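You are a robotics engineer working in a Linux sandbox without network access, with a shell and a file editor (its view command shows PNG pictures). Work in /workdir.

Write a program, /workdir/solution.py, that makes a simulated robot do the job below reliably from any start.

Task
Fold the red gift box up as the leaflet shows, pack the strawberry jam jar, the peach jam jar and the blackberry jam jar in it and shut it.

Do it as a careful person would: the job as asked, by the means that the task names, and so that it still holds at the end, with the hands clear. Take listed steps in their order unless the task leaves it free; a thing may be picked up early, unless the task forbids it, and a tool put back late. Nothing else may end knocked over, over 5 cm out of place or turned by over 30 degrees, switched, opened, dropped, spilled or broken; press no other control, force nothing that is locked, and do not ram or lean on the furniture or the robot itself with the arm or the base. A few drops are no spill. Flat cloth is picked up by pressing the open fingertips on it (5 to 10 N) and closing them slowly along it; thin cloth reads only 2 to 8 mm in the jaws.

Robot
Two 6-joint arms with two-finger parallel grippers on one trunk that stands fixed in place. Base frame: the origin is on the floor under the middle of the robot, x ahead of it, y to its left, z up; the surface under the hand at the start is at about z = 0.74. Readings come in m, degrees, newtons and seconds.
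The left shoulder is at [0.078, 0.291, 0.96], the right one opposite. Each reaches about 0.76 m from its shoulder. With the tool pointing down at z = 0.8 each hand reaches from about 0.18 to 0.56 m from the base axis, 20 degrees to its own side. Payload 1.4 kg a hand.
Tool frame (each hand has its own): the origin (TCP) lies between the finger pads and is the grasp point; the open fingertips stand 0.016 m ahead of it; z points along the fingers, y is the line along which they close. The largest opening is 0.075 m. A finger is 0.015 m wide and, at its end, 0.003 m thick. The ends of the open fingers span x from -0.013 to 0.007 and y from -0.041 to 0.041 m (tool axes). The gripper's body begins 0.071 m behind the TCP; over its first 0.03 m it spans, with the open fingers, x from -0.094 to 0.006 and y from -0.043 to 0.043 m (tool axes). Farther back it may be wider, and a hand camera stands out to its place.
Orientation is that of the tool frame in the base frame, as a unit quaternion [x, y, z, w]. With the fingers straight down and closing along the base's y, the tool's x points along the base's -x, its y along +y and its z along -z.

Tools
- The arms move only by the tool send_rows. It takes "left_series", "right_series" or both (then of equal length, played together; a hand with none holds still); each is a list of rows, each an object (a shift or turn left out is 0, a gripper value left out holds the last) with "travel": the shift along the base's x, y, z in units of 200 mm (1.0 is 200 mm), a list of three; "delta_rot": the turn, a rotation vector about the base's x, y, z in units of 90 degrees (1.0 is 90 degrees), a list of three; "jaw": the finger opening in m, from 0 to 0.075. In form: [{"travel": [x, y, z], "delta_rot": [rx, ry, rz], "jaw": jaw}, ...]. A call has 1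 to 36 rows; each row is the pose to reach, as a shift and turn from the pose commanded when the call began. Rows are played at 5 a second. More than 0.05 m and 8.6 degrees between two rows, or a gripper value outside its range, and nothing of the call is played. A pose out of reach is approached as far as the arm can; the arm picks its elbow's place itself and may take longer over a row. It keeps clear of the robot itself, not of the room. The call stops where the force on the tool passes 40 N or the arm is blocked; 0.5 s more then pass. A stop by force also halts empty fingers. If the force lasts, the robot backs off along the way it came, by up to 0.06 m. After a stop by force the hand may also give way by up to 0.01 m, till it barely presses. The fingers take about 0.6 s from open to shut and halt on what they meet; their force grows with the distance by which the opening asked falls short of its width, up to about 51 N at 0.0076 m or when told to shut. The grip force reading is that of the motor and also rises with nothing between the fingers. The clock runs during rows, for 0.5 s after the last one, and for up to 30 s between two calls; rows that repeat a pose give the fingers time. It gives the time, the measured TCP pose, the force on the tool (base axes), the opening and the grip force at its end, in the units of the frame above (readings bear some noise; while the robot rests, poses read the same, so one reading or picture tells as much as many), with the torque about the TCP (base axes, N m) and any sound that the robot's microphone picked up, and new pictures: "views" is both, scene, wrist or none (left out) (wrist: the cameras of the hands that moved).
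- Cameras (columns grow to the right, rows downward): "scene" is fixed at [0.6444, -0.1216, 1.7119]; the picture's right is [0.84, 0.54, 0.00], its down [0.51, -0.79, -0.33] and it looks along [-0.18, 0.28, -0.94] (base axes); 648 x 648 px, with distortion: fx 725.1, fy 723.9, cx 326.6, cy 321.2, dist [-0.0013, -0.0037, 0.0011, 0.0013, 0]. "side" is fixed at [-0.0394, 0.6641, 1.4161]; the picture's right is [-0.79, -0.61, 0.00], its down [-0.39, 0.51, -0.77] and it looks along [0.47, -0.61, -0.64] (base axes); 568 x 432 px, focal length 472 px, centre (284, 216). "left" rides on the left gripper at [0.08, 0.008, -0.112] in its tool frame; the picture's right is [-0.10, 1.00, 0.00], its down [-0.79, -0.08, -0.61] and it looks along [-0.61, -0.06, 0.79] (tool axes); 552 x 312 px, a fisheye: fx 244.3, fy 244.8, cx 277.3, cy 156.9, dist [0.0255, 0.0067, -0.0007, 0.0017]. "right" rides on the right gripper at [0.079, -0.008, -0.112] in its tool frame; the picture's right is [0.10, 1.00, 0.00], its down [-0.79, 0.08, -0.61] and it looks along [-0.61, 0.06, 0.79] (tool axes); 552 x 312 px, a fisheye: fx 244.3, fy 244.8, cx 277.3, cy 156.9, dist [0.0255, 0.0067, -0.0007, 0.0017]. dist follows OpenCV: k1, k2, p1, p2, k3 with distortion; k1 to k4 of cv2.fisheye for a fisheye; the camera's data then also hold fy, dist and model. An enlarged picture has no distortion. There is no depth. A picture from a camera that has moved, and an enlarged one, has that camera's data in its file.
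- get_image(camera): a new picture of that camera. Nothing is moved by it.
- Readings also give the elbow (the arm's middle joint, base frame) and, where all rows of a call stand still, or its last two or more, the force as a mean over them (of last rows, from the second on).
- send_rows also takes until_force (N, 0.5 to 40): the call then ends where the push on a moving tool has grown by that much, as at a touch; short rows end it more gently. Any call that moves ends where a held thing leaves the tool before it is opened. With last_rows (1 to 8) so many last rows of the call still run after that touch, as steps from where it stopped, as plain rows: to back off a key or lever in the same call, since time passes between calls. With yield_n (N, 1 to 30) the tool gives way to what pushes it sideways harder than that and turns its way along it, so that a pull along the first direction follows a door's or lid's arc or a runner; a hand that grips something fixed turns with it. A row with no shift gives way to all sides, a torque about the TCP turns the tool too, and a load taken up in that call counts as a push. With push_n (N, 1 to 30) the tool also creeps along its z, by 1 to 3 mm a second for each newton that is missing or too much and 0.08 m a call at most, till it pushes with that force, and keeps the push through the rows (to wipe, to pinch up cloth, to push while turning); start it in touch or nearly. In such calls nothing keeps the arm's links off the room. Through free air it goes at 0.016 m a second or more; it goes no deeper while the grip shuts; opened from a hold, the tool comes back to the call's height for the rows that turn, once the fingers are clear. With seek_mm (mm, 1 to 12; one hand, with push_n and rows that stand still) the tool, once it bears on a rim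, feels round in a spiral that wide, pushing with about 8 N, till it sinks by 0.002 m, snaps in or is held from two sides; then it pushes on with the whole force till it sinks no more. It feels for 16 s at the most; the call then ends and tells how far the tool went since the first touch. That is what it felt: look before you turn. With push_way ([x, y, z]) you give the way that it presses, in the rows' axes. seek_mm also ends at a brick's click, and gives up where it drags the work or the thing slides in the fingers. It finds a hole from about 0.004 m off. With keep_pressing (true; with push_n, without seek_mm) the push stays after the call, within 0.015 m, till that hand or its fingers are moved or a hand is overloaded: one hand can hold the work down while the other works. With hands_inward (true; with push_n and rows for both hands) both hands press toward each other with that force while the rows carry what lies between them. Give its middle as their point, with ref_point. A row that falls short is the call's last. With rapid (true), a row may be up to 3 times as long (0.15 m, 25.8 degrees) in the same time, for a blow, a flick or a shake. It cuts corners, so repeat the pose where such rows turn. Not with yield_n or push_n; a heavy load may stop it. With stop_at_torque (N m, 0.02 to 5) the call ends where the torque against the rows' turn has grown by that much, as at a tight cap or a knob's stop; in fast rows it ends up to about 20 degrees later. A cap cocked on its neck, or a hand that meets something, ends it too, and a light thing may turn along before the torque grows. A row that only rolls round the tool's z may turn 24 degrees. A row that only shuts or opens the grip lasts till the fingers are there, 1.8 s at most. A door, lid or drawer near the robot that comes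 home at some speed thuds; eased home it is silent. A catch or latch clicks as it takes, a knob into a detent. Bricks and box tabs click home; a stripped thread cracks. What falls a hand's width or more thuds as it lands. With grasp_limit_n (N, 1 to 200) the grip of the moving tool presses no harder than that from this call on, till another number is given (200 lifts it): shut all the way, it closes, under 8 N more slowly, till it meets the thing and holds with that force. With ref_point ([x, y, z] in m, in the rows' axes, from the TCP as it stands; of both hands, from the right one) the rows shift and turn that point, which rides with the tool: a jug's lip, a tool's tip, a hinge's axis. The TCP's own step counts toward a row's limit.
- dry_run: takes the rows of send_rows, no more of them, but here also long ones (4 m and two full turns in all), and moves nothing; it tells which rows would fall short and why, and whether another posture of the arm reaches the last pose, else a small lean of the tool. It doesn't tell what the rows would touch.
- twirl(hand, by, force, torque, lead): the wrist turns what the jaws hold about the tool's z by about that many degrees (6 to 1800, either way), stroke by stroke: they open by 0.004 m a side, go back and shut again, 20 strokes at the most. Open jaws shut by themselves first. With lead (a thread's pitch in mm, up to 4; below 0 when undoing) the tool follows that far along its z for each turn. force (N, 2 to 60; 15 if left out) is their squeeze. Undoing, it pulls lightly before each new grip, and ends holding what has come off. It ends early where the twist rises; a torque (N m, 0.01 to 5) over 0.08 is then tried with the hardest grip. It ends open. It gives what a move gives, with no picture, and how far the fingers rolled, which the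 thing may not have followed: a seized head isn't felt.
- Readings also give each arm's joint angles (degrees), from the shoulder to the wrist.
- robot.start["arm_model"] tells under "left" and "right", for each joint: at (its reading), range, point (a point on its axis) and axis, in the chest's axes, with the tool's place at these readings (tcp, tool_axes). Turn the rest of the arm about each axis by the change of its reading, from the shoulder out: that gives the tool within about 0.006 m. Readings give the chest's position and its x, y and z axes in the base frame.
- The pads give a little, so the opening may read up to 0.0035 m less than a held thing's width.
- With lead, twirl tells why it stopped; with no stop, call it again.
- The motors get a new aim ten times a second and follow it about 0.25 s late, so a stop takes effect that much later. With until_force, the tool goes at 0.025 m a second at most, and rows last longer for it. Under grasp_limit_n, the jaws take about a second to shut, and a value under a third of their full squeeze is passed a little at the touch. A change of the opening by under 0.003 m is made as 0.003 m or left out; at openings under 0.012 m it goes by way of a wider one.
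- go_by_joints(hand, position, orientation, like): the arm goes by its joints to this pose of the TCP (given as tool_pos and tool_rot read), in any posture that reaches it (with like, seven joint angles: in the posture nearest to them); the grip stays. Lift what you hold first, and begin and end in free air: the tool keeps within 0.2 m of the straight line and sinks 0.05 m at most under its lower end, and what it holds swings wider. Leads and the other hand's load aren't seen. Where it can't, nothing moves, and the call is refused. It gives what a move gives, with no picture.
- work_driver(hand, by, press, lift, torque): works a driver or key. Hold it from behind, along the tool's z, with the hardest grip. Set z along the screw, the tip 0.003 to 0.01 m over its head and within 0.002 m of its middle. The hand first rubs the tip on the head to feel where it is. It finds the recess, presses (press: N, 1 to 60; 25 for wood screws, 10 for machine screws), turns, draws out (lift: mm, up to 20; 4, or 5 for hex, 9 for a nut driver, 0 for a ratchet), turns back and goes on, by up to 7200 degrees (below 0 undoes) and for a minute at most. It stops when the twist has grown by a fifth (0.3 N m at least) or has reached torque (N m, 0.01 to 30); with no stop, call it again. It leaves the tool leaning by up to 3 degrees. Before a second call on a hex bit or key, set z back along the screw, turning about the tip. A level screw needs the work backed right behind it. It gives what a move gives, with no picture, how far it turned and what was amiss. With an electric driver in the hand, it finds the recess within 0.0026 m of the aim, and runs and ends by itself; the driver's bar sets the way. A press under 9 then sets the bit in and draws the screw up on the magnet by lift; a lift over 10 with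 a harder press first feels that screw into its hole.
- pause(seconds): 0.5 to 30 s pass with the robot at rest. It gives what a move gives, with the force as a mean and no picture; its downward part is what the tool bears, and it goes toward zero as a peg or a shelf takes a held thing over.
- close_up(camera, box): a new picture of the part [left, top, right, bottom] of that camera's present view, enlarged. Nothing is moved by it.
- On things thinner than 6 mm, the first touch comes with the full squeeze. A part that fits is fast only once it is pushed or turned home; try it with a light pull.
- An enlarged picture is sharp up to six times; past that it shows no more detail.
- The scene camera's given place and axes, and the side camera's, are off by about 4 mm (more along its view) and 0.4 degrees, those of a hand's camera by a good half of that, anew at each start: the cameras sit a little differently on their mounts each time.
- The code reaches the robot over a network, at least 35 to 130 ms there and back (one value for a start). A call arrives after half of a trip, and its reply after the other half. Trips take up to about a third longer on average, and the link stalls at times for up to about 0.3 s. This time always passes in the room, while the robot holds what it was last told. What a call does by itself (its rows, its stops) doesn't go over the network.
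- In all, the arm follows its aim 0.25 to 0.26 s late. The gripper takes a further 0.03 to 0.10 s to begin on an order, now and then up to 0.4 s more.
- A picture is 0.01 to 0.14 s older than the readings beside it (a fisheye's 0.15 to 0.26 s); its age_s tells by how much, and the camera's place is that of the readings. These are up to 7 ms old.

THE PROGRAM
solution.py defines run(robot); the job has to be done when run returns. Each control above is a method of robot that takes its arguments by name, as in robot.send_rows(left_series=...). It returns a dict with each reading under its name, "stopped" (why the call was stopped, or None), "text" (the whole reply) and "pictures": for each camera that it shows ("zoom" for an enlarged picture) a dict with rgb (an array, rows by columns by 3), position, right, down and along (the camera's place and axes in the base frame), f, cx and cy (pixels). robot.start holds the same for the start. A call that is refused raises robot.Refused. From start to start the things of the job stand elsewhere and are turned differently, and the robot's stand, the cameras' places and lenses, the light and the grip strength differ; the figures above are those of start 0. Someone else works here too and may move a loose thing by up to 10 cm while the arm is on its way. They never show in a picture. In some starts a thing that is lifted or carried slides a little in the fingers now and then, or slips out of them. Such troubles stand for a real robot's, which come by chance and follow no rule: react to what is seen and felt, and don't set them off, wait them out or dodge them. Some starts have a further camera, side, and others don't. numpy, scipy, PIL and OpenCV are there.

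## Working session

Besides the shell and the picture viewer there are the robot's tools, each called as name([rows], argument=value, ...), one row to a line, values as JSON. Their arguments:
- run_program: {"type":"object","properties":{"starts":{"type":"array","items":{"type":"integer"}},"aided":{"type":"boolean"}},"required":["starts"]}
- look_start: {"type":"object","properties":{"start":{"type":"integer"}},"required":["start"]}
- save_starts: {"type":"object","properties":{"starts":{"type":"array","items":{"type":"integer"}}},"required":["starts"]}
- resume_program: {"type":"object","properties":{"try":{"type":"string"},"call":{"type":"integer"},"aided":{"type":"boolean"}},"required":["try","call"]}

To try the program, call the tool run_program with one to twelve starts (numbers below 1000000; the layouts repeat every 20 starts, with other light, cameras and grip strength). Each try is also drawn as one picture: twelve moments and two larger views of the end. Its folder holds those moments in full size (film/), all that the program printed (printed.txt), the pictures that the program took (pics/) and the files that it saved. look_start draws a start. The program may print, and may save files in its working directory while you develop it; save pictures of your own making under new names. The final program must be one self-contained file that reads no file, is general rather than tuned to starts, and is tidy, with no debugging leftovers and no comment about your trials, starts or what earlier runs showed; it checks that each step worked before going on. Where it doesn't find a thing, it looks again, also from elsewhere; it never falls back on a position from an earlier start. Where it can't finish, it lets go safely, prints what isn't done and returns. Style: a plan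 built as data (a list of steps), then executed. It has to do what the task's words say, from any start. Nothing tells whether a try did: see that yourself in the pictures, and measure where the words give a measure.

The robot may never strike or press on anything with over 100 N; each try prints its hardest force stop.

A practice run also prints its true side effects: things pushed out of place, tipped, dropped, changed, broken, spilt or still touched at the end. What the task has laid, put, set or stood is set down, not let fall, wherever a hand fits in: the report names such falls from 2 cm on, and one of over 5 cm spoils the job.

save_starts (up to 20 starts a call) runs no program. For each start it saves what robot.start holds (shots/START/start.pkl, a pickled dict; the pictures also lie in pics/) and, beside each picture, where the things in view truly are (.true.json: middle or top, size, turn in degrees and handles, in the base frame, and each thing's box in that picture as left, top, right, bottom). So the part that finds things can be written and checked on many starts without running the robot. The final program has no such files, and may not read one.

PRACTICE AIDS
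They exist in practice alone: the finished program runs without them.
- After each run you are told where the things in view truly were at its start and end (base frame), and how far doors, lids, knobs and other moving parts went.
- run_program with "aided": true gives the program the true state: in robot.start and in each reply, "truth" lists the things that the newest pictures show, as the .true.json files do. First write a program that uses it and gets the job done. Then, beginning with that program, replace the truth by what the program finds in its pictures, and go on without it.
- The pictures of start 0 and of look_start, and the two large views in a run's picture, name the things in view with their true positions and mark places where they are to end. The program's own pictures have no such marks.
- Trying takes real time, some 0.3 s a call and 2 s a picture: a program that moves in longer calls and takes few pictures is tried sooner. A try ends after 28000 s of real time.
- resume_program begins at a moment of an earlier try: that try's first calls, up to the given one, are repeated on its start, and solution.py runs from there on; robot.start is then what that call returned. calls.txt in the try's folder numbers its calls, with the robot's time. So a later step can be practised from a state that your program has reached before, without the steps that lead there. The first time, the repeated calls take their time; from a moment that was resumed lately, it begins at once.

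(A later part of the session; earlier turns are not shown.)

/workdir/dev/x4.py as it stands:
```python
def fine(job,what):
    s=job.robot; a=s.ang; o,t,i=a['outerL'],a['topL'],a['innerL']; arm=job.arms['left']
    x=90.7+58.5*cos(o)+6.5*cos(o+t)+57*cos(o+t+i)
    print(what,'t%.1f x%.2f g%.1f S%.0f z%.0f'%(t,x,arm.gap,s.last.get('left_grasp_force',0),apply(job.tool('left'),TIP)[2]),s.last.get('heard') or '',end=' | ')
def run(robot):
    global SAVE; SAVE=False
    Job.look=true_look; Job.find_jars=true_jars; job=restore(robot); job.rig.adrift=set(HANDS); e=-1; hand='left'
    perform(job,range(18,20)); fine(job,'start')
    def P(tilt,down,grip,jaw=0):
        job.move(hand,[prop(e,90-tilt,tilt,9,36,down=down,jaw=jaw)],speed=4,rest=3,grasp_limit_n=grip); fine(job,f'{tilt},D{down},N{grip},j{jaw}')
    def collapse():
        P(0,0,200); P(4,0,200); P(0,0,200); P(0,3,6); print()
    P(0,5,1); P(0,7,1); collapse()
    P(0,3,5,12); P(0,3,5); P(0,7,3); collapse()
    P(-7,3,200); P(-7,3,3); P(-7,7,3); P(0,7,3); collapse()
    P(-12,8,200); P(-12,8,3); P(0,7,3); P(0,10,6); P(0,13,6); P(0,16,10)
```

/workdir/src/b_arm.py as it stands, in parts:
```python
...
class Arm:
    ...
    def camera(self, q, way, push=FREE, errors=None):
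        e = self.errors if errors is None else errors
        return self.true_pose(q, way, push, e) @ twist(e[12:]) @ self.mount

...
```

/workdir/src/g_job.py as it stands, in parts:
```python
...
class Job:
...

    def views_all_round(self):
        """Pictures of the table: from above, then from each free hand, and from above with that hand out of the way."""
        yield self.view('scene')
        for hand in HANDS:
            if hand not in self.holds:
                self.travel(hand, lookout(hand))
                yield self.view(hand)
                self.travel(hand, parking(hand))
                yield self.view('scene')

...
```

```bash
cd /workdir
for s in 11 17; do echo "=== $s"; awk '/^## 6 take/{p=1} p' runs/084_start$s/log.txt | grep -v "MARK\|UNFIN\|LID" | sed 's/action\///; s/views_all_round/var/' | cut -c1-190 | head -$([ $s = 11 ] && echo 36 || echo 7); done; cat src/f_room.py
```

```text
=== 11
## 6 take the strawberry jam jar [395.  85. -89.]
479 894s take_jar/travel r(309,-156,73) e(0,-1,-1) g60.0
481 896s take_jar r(309,-154,20) e(-0,1,1) g60.0
482 899s take_jar/pinch r(310,-154,19) e(-0,1,-0) g40.6 S26
483 901s take_jar r(308,-151,80) e(-1,4,1) g40.6 S26 straw(305,-153,100)t0
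## 6 stand the strawberry jam jar in the box [395.  85. -89.]
485 906s approach/travel r(80,-13,91) e(1,-0,-5) g40.6 S26 straw(78,-13,110)t1
488 909s set_jar r(49,0,61) e(-0,1,1) g40.6 S26 straw(46,0,80)t0
489 912s set_jar r(44,5,26) e(-7,7,10) g40.6 S26 lid=0 box -1,2,0,4,4 straw(41,5,46)t2
490 914s set_jar/open_and_rise r(44,5,25) e(-7,7,9) g51.6 box -1,2,0,4,5 straw(40,6,42)t5
491 915s set_jar/open_and_rise r(52,-9,83) e(0,1,-3) g51.6 lid=-1 box -2,11,-1,0,0 straw(41,-1,38)t0
492 918s set_jar r(199,-23,98) e(2,-1,-0) g51.6 tuck=20 box -2,11,-1,0,0
## 6 take the peach jam jar [394.  85. -89.]
497 925s var/travel l(-213,-74,254) e(0,1,-0) g27.4 box -2,11,-1,0,0
499 930s var/travel l(-455,-174,228) e(-3,2,4) g27.4 box -2,11,-1,0,0
501 934s var/travel r(388,-72,255) e(2,1,1) g51.6 box -2,11,-1,0,0
504 937s take_jar/travel r(328,-88,75) e(1,2,1) g59.5 box -2,11,-1,0,0
506 940s take_jar r(327,-87,21) e(0,2,2) g59.5 box -2,11,-1,0,0
507 941s take_jar/settle r(327,-87,20) e(0,2,1) g59.5 box -2,11,-1,0,0
508 943s take_jar/pinch r(326,-88,19) e(0,1,0) g40.3 S26 box -2,11,-1,0,0
509 945s take_jar r(326,-86,77) e(0,3,-2) g40.3 S26 box -2,11,-1,0,0 peach(324,-86,96)t0
## 6 stand the peach jam jar in the box [394.  85. -89.]
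511 950s approach/travel r(84,-23,91) e(1,-0,-5) g40.3 S26 box -2,11,-1,0,0 peach(80,-24,110)t1
   LOOK 513 [-0.6 -0.7 -0. ] 0.64 calls 2
514 954s set_jar r(-3,-2,67) e(-1,1,7) g40.3 S26 tuck=18 box -0,3,-1,0,0 peach(-7,-1,86)t0
515 955s set_jar/settle r(-1,-3,58) e(1,-1,-3) g40.3 S26 box -0,3,-1,0,0 peach(-5,-3,78)t1
516 956s set_jar/settle r(-9,3,70) e(-9,6,10) g40.3 S26 box -1,4,-2,1,0 straw(42,-1,38)t0 peach(-13,3,90)t2
517 957s set_jar/settle r(0,-4,60) e(1,-1,-0) g40.3 S26 box -1,4,-2,0,0 peach(-4,-4,78)t1
518 960s set_jar r(-7,2,24) e(-12,6,7) g40.3 S26 box -0,5,-2,3,3 straw(42,-1,40)t3 peach(-12,3,44)t3
519 962s set_jar/open_and_rise r(-7,2,24) e(-12,6,7) g52.3 box -0,5,-2,3,3 peach(-12,4,40)t3
520 964s set_jar/open_and_rise r(3,-7,93) e(-4,4,6) g52.3 lid=-3 box -1,12,-5,0,0 straw(42,-1,38)t0 peach(-11,0,38)t0
521 966s set_jar r(200,-9,96) e(3,-0,-2) g52.3 lid=-2 box -1,12,-5,0,0
## 6 take the peach jam jar [404.  88. -90.]
TROUBLE no free way for the right arm take_jar/travel/route
## 6 take the peach jam jar [416.  89. -95.]
531 980s take_jar/travel r(10,29,113) e(10,17,40) g60.5 r(5,-1,-2) tuck=39 box -8,-11,2,4,4 straw(43,1,42)t4 peach(-10,3,42)t4
=== 17
## 6 take the strawberry jam jar [383.  96. -84.]
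588 1065s var/travel l(-207,-28,254) e(2,1,0) g34.0
590 1070s var/travel l(-460,-105,224) e(-3,-2,-0) g34.0
592 1074s var/travel r(387,-94,255) e(-1,2,1) g34.0
595 1080s var/travel r(615,-222,226) e(0,-1,2) g34.0
598 1087s take_jar/travel r(286,-200,73) e(1,1,-1) g59.9
   !! {'right hand out of reach, approached as far as the arm can': "row 2 (row 2: the arm would meet the robot's body; short by 0.009 m and 0.0 degrees)"}
# ---------------------------------------------------------------- the room

class Room:
    """The table's front edge, the loose jars, and how far each spot is from something low or tall."""
    CELL = 5
    XS, YS = np.arange(100, 860, CELL), np.arange(-700, 800, CELL)
    LOW, TALL = TABLE + 14, TABLE + 230

    def __init__(self):
        self.edge, self.jars = 0.0, {}
        self.taken = self.low = np.zeros((len(self.XS), len(self.YS)), bool)
        self.measure()

    def survey(self, view, known):
        """Map what is neither bare table nor among the known pixels; the tray is what lies under the jars."""
        def mapped(image):
            return view.from_above(image, self.XS, self.YS, TABLE) > 0.5
        buff = is_buff(view.rgb)
        warm, yellow, green = (c / np.median(c[buff]) for c in (hues(view.rgb)[0] + 1, hues(view.rgb)[1], view.rgb[..., 1]))
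        bare = mapped(buff & (warm < 1.085) & (yellow > 0.62) & (green > 0.5))
        seen = mapped(np.ones(buff.shape)) & ~mapped(known)
        ahead = abs(self.YS) < 450
        share = (bare & seen)[:, ahead].sum(1) / (seen[:, ahead].sum(1) + 5)
        self.edge = self.XS[np.argmax(share > 0.5)]
        taken = (seen & ~bare & (self.XS[:, None] > self.edge + 10)).astype('u1')
        taken = cv2.morphologyEx(taken, cv2.MORPH_CLOSE, np.ones((5, 5)))
        self.taken = cv2.morphologyEx(taken, cv2.MORPH_OPEN, np.ones((4, 4))) > 0
        cells = np.stack(np.meshgrid(self.XS, self.YS, indexing='ij'), -1)
        self.low = np.any([norm(cells - jar[:2], axis=2) < 115 for jar in self.jars.values()], axis=0)
        self.measure()

    def measure(self):
        self.spaces = [np.minimum(cv2.distanceTransform((~(self.taken & kind)).astype('u1'), cv2.DIST_L2, 5), 99)
                       * self.CELL for kind in (self.low, ~self.low)]

    def clearance(self, points):
        """Each point's distance from the things on the table."""
        i, j = (np.clip(np.round((points[..., k] - axis[0]) / self.CELL), 0, len(axis) - 1).astype(int)
                for k, axis in enumerate((self.XS, self.YS)))
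        things = [(space[i, j], top) for space, top in zip(self.spaces, (self.LOW, self.TALL))]
        things += [(norm(points[..., :2] - top[:2], axis=-1) - JAR_WIDTH / 2, top[2]) for top in self.jars.values()]
        return np.min([np.hypot(np.maximum(beside, 0), np.maximum(points[..., 2] - top, 0))
                       for beside, top in things], axis=0)


class Space:
    """What one arm has to keep clear of."""

    def __init__(self, job, hand):
        self.arm, self.room, other = job.arms[hand], job.room, job.arms[OTHER[hand]]
        self.shoulders = np.array([arm.chain.points[0, :2] for arm in job.arms.values()])
        box = np.zeros((1, 3)) if job.B is None else surface(job.angles, job.B)
        self.obstacles = list(zip(map(cKDTree, (*other.body(other.q, other.gap), box)), (18, 18 + LINK_RADIUS, CARD / 2)))

    def from_trunk(self, q, gap):
        """How far the hand stays out of the space that the robot keeps free round its stand and shoulders."""
        points = apply(self.arm.chain.tool(q), hand_points(round(gap)))
        stand = np.hypot(np.maximum(points[:, 0] - 155, 0), np.maximum(points[:, 2] - 895, 0)) - 18
        columns = np.hypot(cdist(points[:, :2], self.shoulders).min(1), np.maximum(points[:, 2] - 1050, 0)) - 100
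        return min(stand.min(), columns.min())

    def ease(self, aims):
        """The least room (mm, or degrees of a joint) that the arm has at these aims, box and other arm aside."""
        least = np.inf
        for aim in aims:
            q, gap = self.arm.posture(aim.T), aim.jaw or 0
            if q is None:
                return -99
            points = apply(aim.T, hand_points(round(gap))[::2])
            wrist = self.arm.chain.links(q)[1][3:]
            least = min(least, self.arm.chain.margin(q), self.from_trunk(q, gap) + 5,
                        self.room.clearance(points).min() - 3, self.room.clearance(wrist).min() - LINK_RADIUS + 5)
        return least

    def from_other_arm(self, q, gap):
        return min(tree.query(points)[0].min() - radius - thickness
                   for points, radius in zip(self.arm.body(q, gap), (0, LINK_RADIUS))
                   for tree, thickness in self.obstacles[:2])

    def clearance(self, q, gap):
        hand, links = self.arm.body(q, gap)
        found = [hand[:, 2].min() - TABLE, self.from_trunk(q, gap) + 8]
        for points, radius in ((hand, 0), (links, LINK_RADIUS)):
            found.append(self.room.clearance(points).min() - radius)
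            for tree, thickness in self.obstacles:
                near = tree.query(points, distance_upper_bound=radius + thickness + 30)[0].min()
                found.append(near - radius - thickness)
        return min(found)

    def route(self, start, goal, gap):
        """Postures that lead from start to goal, with straight joint moves between them."""
        chain, stops = self.arm.chain, [start, goal]
        for q in (start, goal):
            T = chain.tool(q)
            level = (T[:3, 3] - chain.points[0]) * [1, 1, 0]
            upright = pose(lean(X, 0, -level), T[:3, 3])
            home = (np.array([330, chain.points[0, 1] * 1.25, 1000]) - T[:3, 3])
            for back, move, straighten in ((45, 0 * Z, 0), (0, 50 * Z, 0), (50, 60 * Z, 0), (110, 20 * Z, 0),
                                           (0, 130 * Z, 0.3), (40, 170 * Z, 0.6), (0, home, 0), (0, home, 1)):
                stops.append(chain.posture(shift(move) @ blend(T, upright, straighten) @ shift(0, 0, -back)))
        for t, up in product((0.3, 0.7), (0, 70)):
            stops.append(chain.posture(shift(0, 0, up) @ blend(chain.tool(start), chain.tool(goal), t)))
        stops = np.array(stops[:2] + [q for q in stops[2:] if chain.margin(q) > 3])
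        at_ends = np.array([self.clearance(q, gap) for q in (start, goal)]) - 2
        weight = np.array([8, 8, 6, 4, 4, 1.5])     # about how many mm the hand goes for a degree of each joint

        def is_free(a, b, slack):
            way = np.linspace(a, b, int(norm((b - a) * weight) / 18) + 2)
            needed = np.minimum(14, (at_ends + 0.12 * cdist(way * weight, stops[:2] * weight)).min(1)) - slack
            return all(self.clearance(way[k], gap) > needed[k] for k in np.argsort(np.arange(len(way)) % 4))
        for slack in (0, 4, 9):
            costs, free = cdist(stops, stops, 'chebyshev') + 10, set()
            while (before := dijkstra(costs, indices=0, return_predecessors=True)[1])[1] >= 0:
                path = [1]
                while path[0]:
                    path.insert(0, before[path[0]])
                for leg in zip(path, path[1:]):
                    if leg not in free and not is_free(*stops[list(leg)], slack):
                        costs[leg] = np.inf
                        break
                    free.add(leg)
                else:
                    return stops[path[1:]]
        raise Trouble(f'no free way for the {self.arm.side} arm')
```

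```bash
cd /workdir; sed -n '369,392p' runs/084_start0/log.txt | grep -v MARK | cut -c1-260; echo; sed -n '323,338p' runs/084_start13/log.txt | cut -c1-200; echo; sed -n '345,353p' runs/084_start7/log.txt | cut -c1-170; cat dev/looks.py; sed -n '/^class Fit/,/^def search_box/p' src/d_vision.py
```

```text
481 889s let_go/release l(-87,-4,29) e(0,-1,-1) g8.8 S8 box 4,-1,-2,0,0
482 891s let_go/release l(-86,-5,29) e(2,-1,-1) g34.0 outerL=88 topL=59 innerL=99 box 4,-1,-2,0,0
483 892s recover/let_go l(-86,-23,78) e(1,4,1) g34.0 outerL=52 topL=42 innerL=71 backearL=88 lid=6 box 3,-4,-1,0,0
484 894s let_go/release r(63,43,92) e(2,-0,-1) g2.4 S31 box 3,-4,-1,0,0
485 895s let_go/release r(63,44,92) e(2,-0,-1) g27.5 lid=5 box 3,-4,-2,0,0
486 897s recover/let_go r(119,65,125) e(-1,1,-2) g27.5 front=83 box 10,-10,-9,0,0
   LOOK 488 [0.1 0.5 0.3] 0.77 topL:41+13 calls 2
UNFINISHED {'front': 83, 'tuck': 29, 'back': 78, 'lid': -4, 'innerR': 15, 'innerL': 59, 'back earR': 87, 'front earR': 92, 'outerR': 20, 'topR': 54, 'back earL': 93, 'front earL': 88, 'outerL': 51, 'topL': 54}
## 5 roll the left side wall in and lock it [376. 189. -99.]
490 903s clamp_front/travel l(-214,9,149) e(1,-1,-1) g34.0 tuck=16
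491 906s approach/travel r(118,38,105) e(-10,-1,11) g30.3 wingR=2 box -56,-50,-19,0,0
497 910s views_all_round/travel l(-39,-24,255) e(1,1,1) g34.0 back=84 box -57,-54,-21,0,0
   LOOK 500 [ 0.1 -0.4 -0.1] 0.82 topL:41+14 calls 9
TROUBLE the box is not as it was left build_side/clamp_front/take/approach/expect
503 914s let_go/release r(120,47,102) e(-5,-1,7) g55.4 back=79
504 916s recover/let_go r(151,58,140) e(-1,-1,-1) g55.4 back=73 box -0,0,-2,0,0
   LOOK 506 [ 0.3 -0.1  0.5] 0.72 innerL:70-15 calls 2
UNFINISHED {'front': 83, 'tuck': 15, 'back': 74, 'lid': 4, 'innerR': 18, 'innerL': 55, 'back earR': 87, 'front earR': 92, 'outerR': 20, 'topR': 51, 'back earL': 93, 'front earL': 88, 'outerL': 50, 'topL': 55}
## 5 move the box to where the hands can work on it [ 331.  254. -122.]
508 923s park/travel r(727,338,224) e(2,1,-0) g55.4 outerL=51
TROUBLE out of the left arm's reach bring/take/approach/travel/solve
   LOOK 512 [ 0.2 -0.3  0.5] 0.90 innerL:70-17 topL:41+17 calls 2

435 777s let_go/release l(-88,-4,26) e(1,-1,-0) g9.2 S6 innerL=109 topL=71 lid=16 box 4,-8,-1,0,0
436 779s let_go/release l(-88,-4,26) e(1,-1,-0) g34.3 topL=70 box 4,-8,-1,0,0
437 780s recover/let_go l(-89,-26,74) e(0,4,0) g34.3 back=82 box 4,-8,-1,1,0
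438 781s let_go/release r(61,50,94) e(0,0,-1) g2.4 S28 lid=15 box 3,-8,-1,1,0
   !! {'right hand out of reach, approached as far as the arm can': "row 1 (row 1: the arm can't take that pose from this posture; short by 0.0 m and 3.0 degrees)"}
439 783s let_go/release r(62,50,94) e(0,0,0) g27.3 lid=11 box 2,-9,-1,0,0
   LOOK 441 [-0.3  1.8  0.2] 0.93 innerL:109-47 back earL:89-8 outerL:90+28 topL:70-15 calls 2
MARK  442 784.4
## 5 roll the right side wall in and lock it [383. 192. -95.]
444 792s clamp_front/travel r(201,-9,151) e(-3,0,1) g27.3 front=83 outerL=51 back=68 innerL=68 topL=48 backearL=84 box 11,6,4,0,0
445 798s approach/travel l(-91,-47,94) e(-0,-1,-0) g30.2 wingR=-2 box 11,6,4,0,0
451 803s views_all_round/travel l(-118,-60,254) e(0,0,0) g30.2 box 11,6,4,0,0
455 810s views_all_round/travel l(-357,-165,224) e(-2,-0,0) g30.2 box 11,6,4,0,0
459 813s views_all_round/travel r(482,-47,255) e(2,-1,1) g27.3 box 11,6,4,0,0
463 820s views_all_round/travel r(725,-140,227) e(2,1,3) g27.3 box 11,6,4,0,0
   LOOK 466 [-1.   6.6  0.7] 0.47 tuck:19+7 back:68+18 lid:11-26 innerR:18+16 innerL:68+28 outerR:19-24 outerL:51+45 topL:48+36 calls 21

## 5 roll the right side wall in and lock it [366. 192. -92.]
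454 850s let_go/release r(61,59,95) e(0,0,0) g2.5 S30 box 3,-9,-0,1,0
455 851s let_go/release r(61,59,96) e(-0,-0,1) g27.5 back=88 lid=-2 box 3,-9,-0,1,0
456 853s approach/let_go r(133,67,126) e(-0,1,-2) g27.5 box 3,-9,-0,1,0
457 858s approach/travel r(132,-13,96) e(3,-0,-1) g75.0 box 3,-9,-0,1,0
TROUBLE the box is not as it was left build_side/roll_side/approach/expect
462 860s let_go/release l(-87,-5,22) e(0,-1,-1) g9.0 S28
463 862s let_go/release l(-87,-7,21) e(1,-3,-1) g34.0 outerL=90
464 863s recover/let_go l(-88,-27,72) e(1,3,1) g34.0
# saved looks: load(), outline(), sheet()
import glob,os,pickle
def load(f):
    d=pickle.load(open(f,'rb')); d['V']=[View({**p,'rgb':cv2.imdecode(p['rgb'],1)},T) for p,T in d['views']]; d['name']=f.split('runs/')[-1].replace('_start','s').replace('/look',':')[:-4]; return d
def outline(view,B,ang,img=None,color=(0,255,0),names=None):
    img=view.picture['rgb'].copy() if img is None else img
    for n,T in frames(ang,B).items():
        if names is None or n in names: cv2.polylines(img,[np.clip(view.project(apply(T,polyline([*PANELS[n].outline,PANELS[n].outline[0]],8)))*8,-2e4,2e4).astype('i4')],False,color,1,cv2.LINE_AA,3)
    return img
def ev(view): return np.stack([(view.evidence>0)*255,(view.evidence<0)*200,(view.evidence==0)*120],-1).astype('u1')
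def sheet(imgs,file,h=330,cols=4):
    imgs=[cv2.resize(i,(int(i.shape[1]*h/i.shape[0]),h),interpolation=cv2.INTER_AREA) for i in imgs]; rows=[np.hstack(imgs[k:k+cols]) for k in range(0,len(imgs),cols)]; w=max(r.shape[1] for r in rows)
    cv2.imwrite(file,np.vstack([np.pad(r,((0,0),(0,w-r.shape[1]),(0,0))) for r in rows])[...,::-1])
def pic(f):
    j=json.load(open(f+'.json')); j['rgb']=cv2.imread(f+'.png')[...,::-1].copy(); return j
def marks(view,F,reach=2):
    img=view.picture['rgb'].copy(); panels,ends,normals=view.borders(frames(F.angles,F.B))
    if len(ends):
        seen,found,vis=view.find_borders(ends,normals,round(reach*(1.7 if view.picture.get('model')=='fisheye' else 1))); u=view.project(ends.mean(1)); m=abs(((u-seen)*normals).sum(1))
        for p,f,v,x in zip(u,found,vis,m): cv2.circle(img,tuple(int(c) for c in p.round()),2,(0,255,0) if f and x<1 else (255,255,0) if f else (0,0,255) if v else (255,255,255),-1)
    return img
class Fit:
    """The box's place and folds, fitted to pictures.

    doubts gives each fold's spread; former gives what a fold was before it was worked on, as it may still be so.
    """

    def __init__(self, views, place, angles, doubts, former):
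        self.views, self.names = views, list(angles)
        self.mean = self.x = np.r_[place, list(angles.values())]
        self.spread = np.r_[12, 12, 6, [doubts[name] for name in angles]]
        one = np.eye(len(self.x))
        for k in (0, 1, 2, 0, 1):
            self.scan(one[k] * self.spread, [0.15, 0.3, 0.5, 0.75, 1, 1.4])
        self.refine(6, 4)
        undone = np.r_[0, 0, 0, [former.get(name, angle) - angle for name, angle in angles.items()]]
        for root in ('front', 'back', 'outerL', 'outerR'):
            self.scan(undone * [False, False, False, *(root in lineage(name) for name in angles)],
                      np.linspace(0.2, 1, 5), both_ways=False)
        for k in np.flatnonzero(self.spread[3:] > 5) + 3:
            self.scan(one[k] * (self.mean + undone - self.x) * (undone != 0), np.linspace(0.1, 1, 10), both_ways=False)
            self.scan(one[k] * self.spread, [0.3, 0.6, 0.9, 1.3, 1.8])
        self.refine(6, 4, 3)

    def shape(self, x):
        return dict(zip(self.names, x[3:])), on_table(*x[:3])

    def scan(self, way, amounts, both_ways=True):
        """Try changes of the unknowns along a way, and keep the one at which the red areas match best."""
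        def worth(x):
            return (sum(view.likeness(frames(*self.shape(x))) for view in self.views)
                    - 90 * np.log1p(((x - self.mean) / self.spread) ** 2).sum())
        if way.any():
            self.x = max(self.x + np.outer([0, *amounts, *(-a for a in amounts if both_ways)], way), key=worth)

    def refine(self, *reaches):
        """Least squares on the borders of the red; notes the share of them that are found, and what stays in doubt.

        The last three unknowns are a small shift of a hand's camera.
        """
        hangs_on = np.array([[name in lineage(panel) for name in self.names] for panel in PANELS])
        count, spread = len(self.x), np.r_[self.spread, 1, 1, 1]
        for reach in reaches:
            start, (angles, B) = np.r_[self.x, 0, 0, 0], self.shape(self.x)
            placed, rows, in_sight = frames(angles, B), [np.zeros((0, count + 5))], 0
            for view in self.views:
                panels, ends, normals = view.borders(placed)
                if not len(ends):
                    continue
                slack = reach * (1.7 if view.is_on_hand else 1)
                seen, found, visible = view.find_borders(ends, normals, np.round(slack))
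                points = ends.mean(1)
                motions = [X + 0 * points, Y + 0 * points, np.cross(Z, points - B[:3, 3]) * np.radians(1)]
                for k, name in enumerate(self.names):
                    T, panel = placed[name], PANELS[name]
                    swing = np.cross(T[:3, :3] @ panel.axis, points - apply(T, panel.crease))
                    motions.append(swing * np.radians(1) * hangs_on[panels, k, None])
                motions += [axis * view.is_on_hand + 0 * points for axis in (X, Y, Z)]
                u = view.project(points)
                slopes = ((view.project(points + np.array(motions) / 10) - u) * normals).sum(2).T * 10
                rows.append(np.c_[((u - seen) * normals).sum(1), np.full(len(u), slack / 4), slopes][found])
                in_sight += (visible | found).sum()
            miss, scale, slopes = np.split(np.vstack(rows), [1, 2], axis=1)
            mean = np.r_[np.where(abs(self.x - self.mean) < 2 * self.spread, self.mean, self.x), 0, 0, 0]
            x, miss, doubts = solve_robustly(lambda x: miss[:, 0] + slopes @ (x - start), start, scale[:, 0], spread, mean)
            self.x = x[:count]
        self.angles, self.B = self.shape(self.x)
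        self.share, self.doubts = len(miss) / max(in_sight, 25), dict(zip(self.names, doubts[3:]))


JAR_WIDTH, JAR_HEIGHT = 42.0, 35.0
LID_HUES = {'strawberry': (-12, 39), 'peach': (41, 88), 'blackberry': (-120, -15)}


def find_lid(view, name, around, reach):
    """The middle of a jar's dotted lid, at the height of the point around and within reach of it; or None."""
    xs, ys = (c + np.arange(-reach - 26, reach + 27.0) for c in around[:2])
    rgb = view.from_above(view.picture['rgb'], xs, ys, around[2])
    light = cv2.GaussianBlur(np.log(rgb[..., 1:].sum(2) + 20), (0, 0), 1.1)
    xx, yy, xy = (cv2.Sobel(light, -1, *order) / 4 for order in ((2, 0), (0, 2), (1, 1)))
    dots = -(xx + yy) / 2 - 1.5 * np.hypot((xx - yy) / 2, xy) > 0.010
    dotted = cv2.dilate(dots.astype('f4'), cv2.getStructuringElement(cv2.MORPH_ELLIPSE, (5, 5)))
    warm, yellow = hues(cv2.GaussianBlur(rgb, (0, 0), 3))
    hued = (np.digitize(np.degrees(np.arctan2(yellow, warm)), LID_HUES[name]) == 1) & (np.hypot(warm, yellow) > 0.05)
    radius = np.hypot(*np.mgrid[-26:27, -26:27])
    disc, ring = radius < 20, abs(radius - 24) < 2.5
    kernel = disc / disc.sum() - 0.3 * ring / ring.sum()
    score = cv2.matchTemplate(dotted * hued, kernel.astype('f4'), cv2.TM_CCORR)
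    if score.max() < 0.5:
        return None
    middle = around + np.r_[np.unravel_index(score.argmax(), score.shape), reach] - reach
    away = unit((middle - view.T[:3, 3]) * [1, 1, 0])
    ways = np.array([rot(Z, angle) @ away for angle in range(-110, 111, 5)])
    trials = middle + np.array(list(product(np.arange(-3, 3.1, 0.5), np.arange(-3, 3.1, 0.5), [0])))
    inside, outside = (sample(view.rgb, view.project(trials[:, None] + r * ways)) for r in (19.8, 22.2))
    return trials[norm((inside - outside).mean(1), axis=1).argmax()]
```

```bash
cd /workdir; wc -l src/*.py; cat dev/mk.sh dev/from.sh
```

```text
   111 src/a_geometry.py
   210 src/b_arm.py
    93 src/c_box.py
   245 src/d_vision.py
   154 src/e_rig.py
   126 src/f_room.py
   243 src/g_job.py
   168 src/h_survey.py
   215 src/i_walls.py
   183 src/j_sides.py
   216 src/k_pack.py
   133 src/y_plan.py
  2097 total
cd /workdir; cat src/[a-y]_*.py dev/aid.py dev/$1.py > solution.py
# usage: from.sh ["STOP list"]  -> builds a solution that resumes where the mark was made
cd /workdir; cat > dev/x4.py <<F
STOP[:]=[$1]
def run(robot):
    job=restore(robot); go(job,job.robot.step)
F
sh dev/mk.sh x4
```

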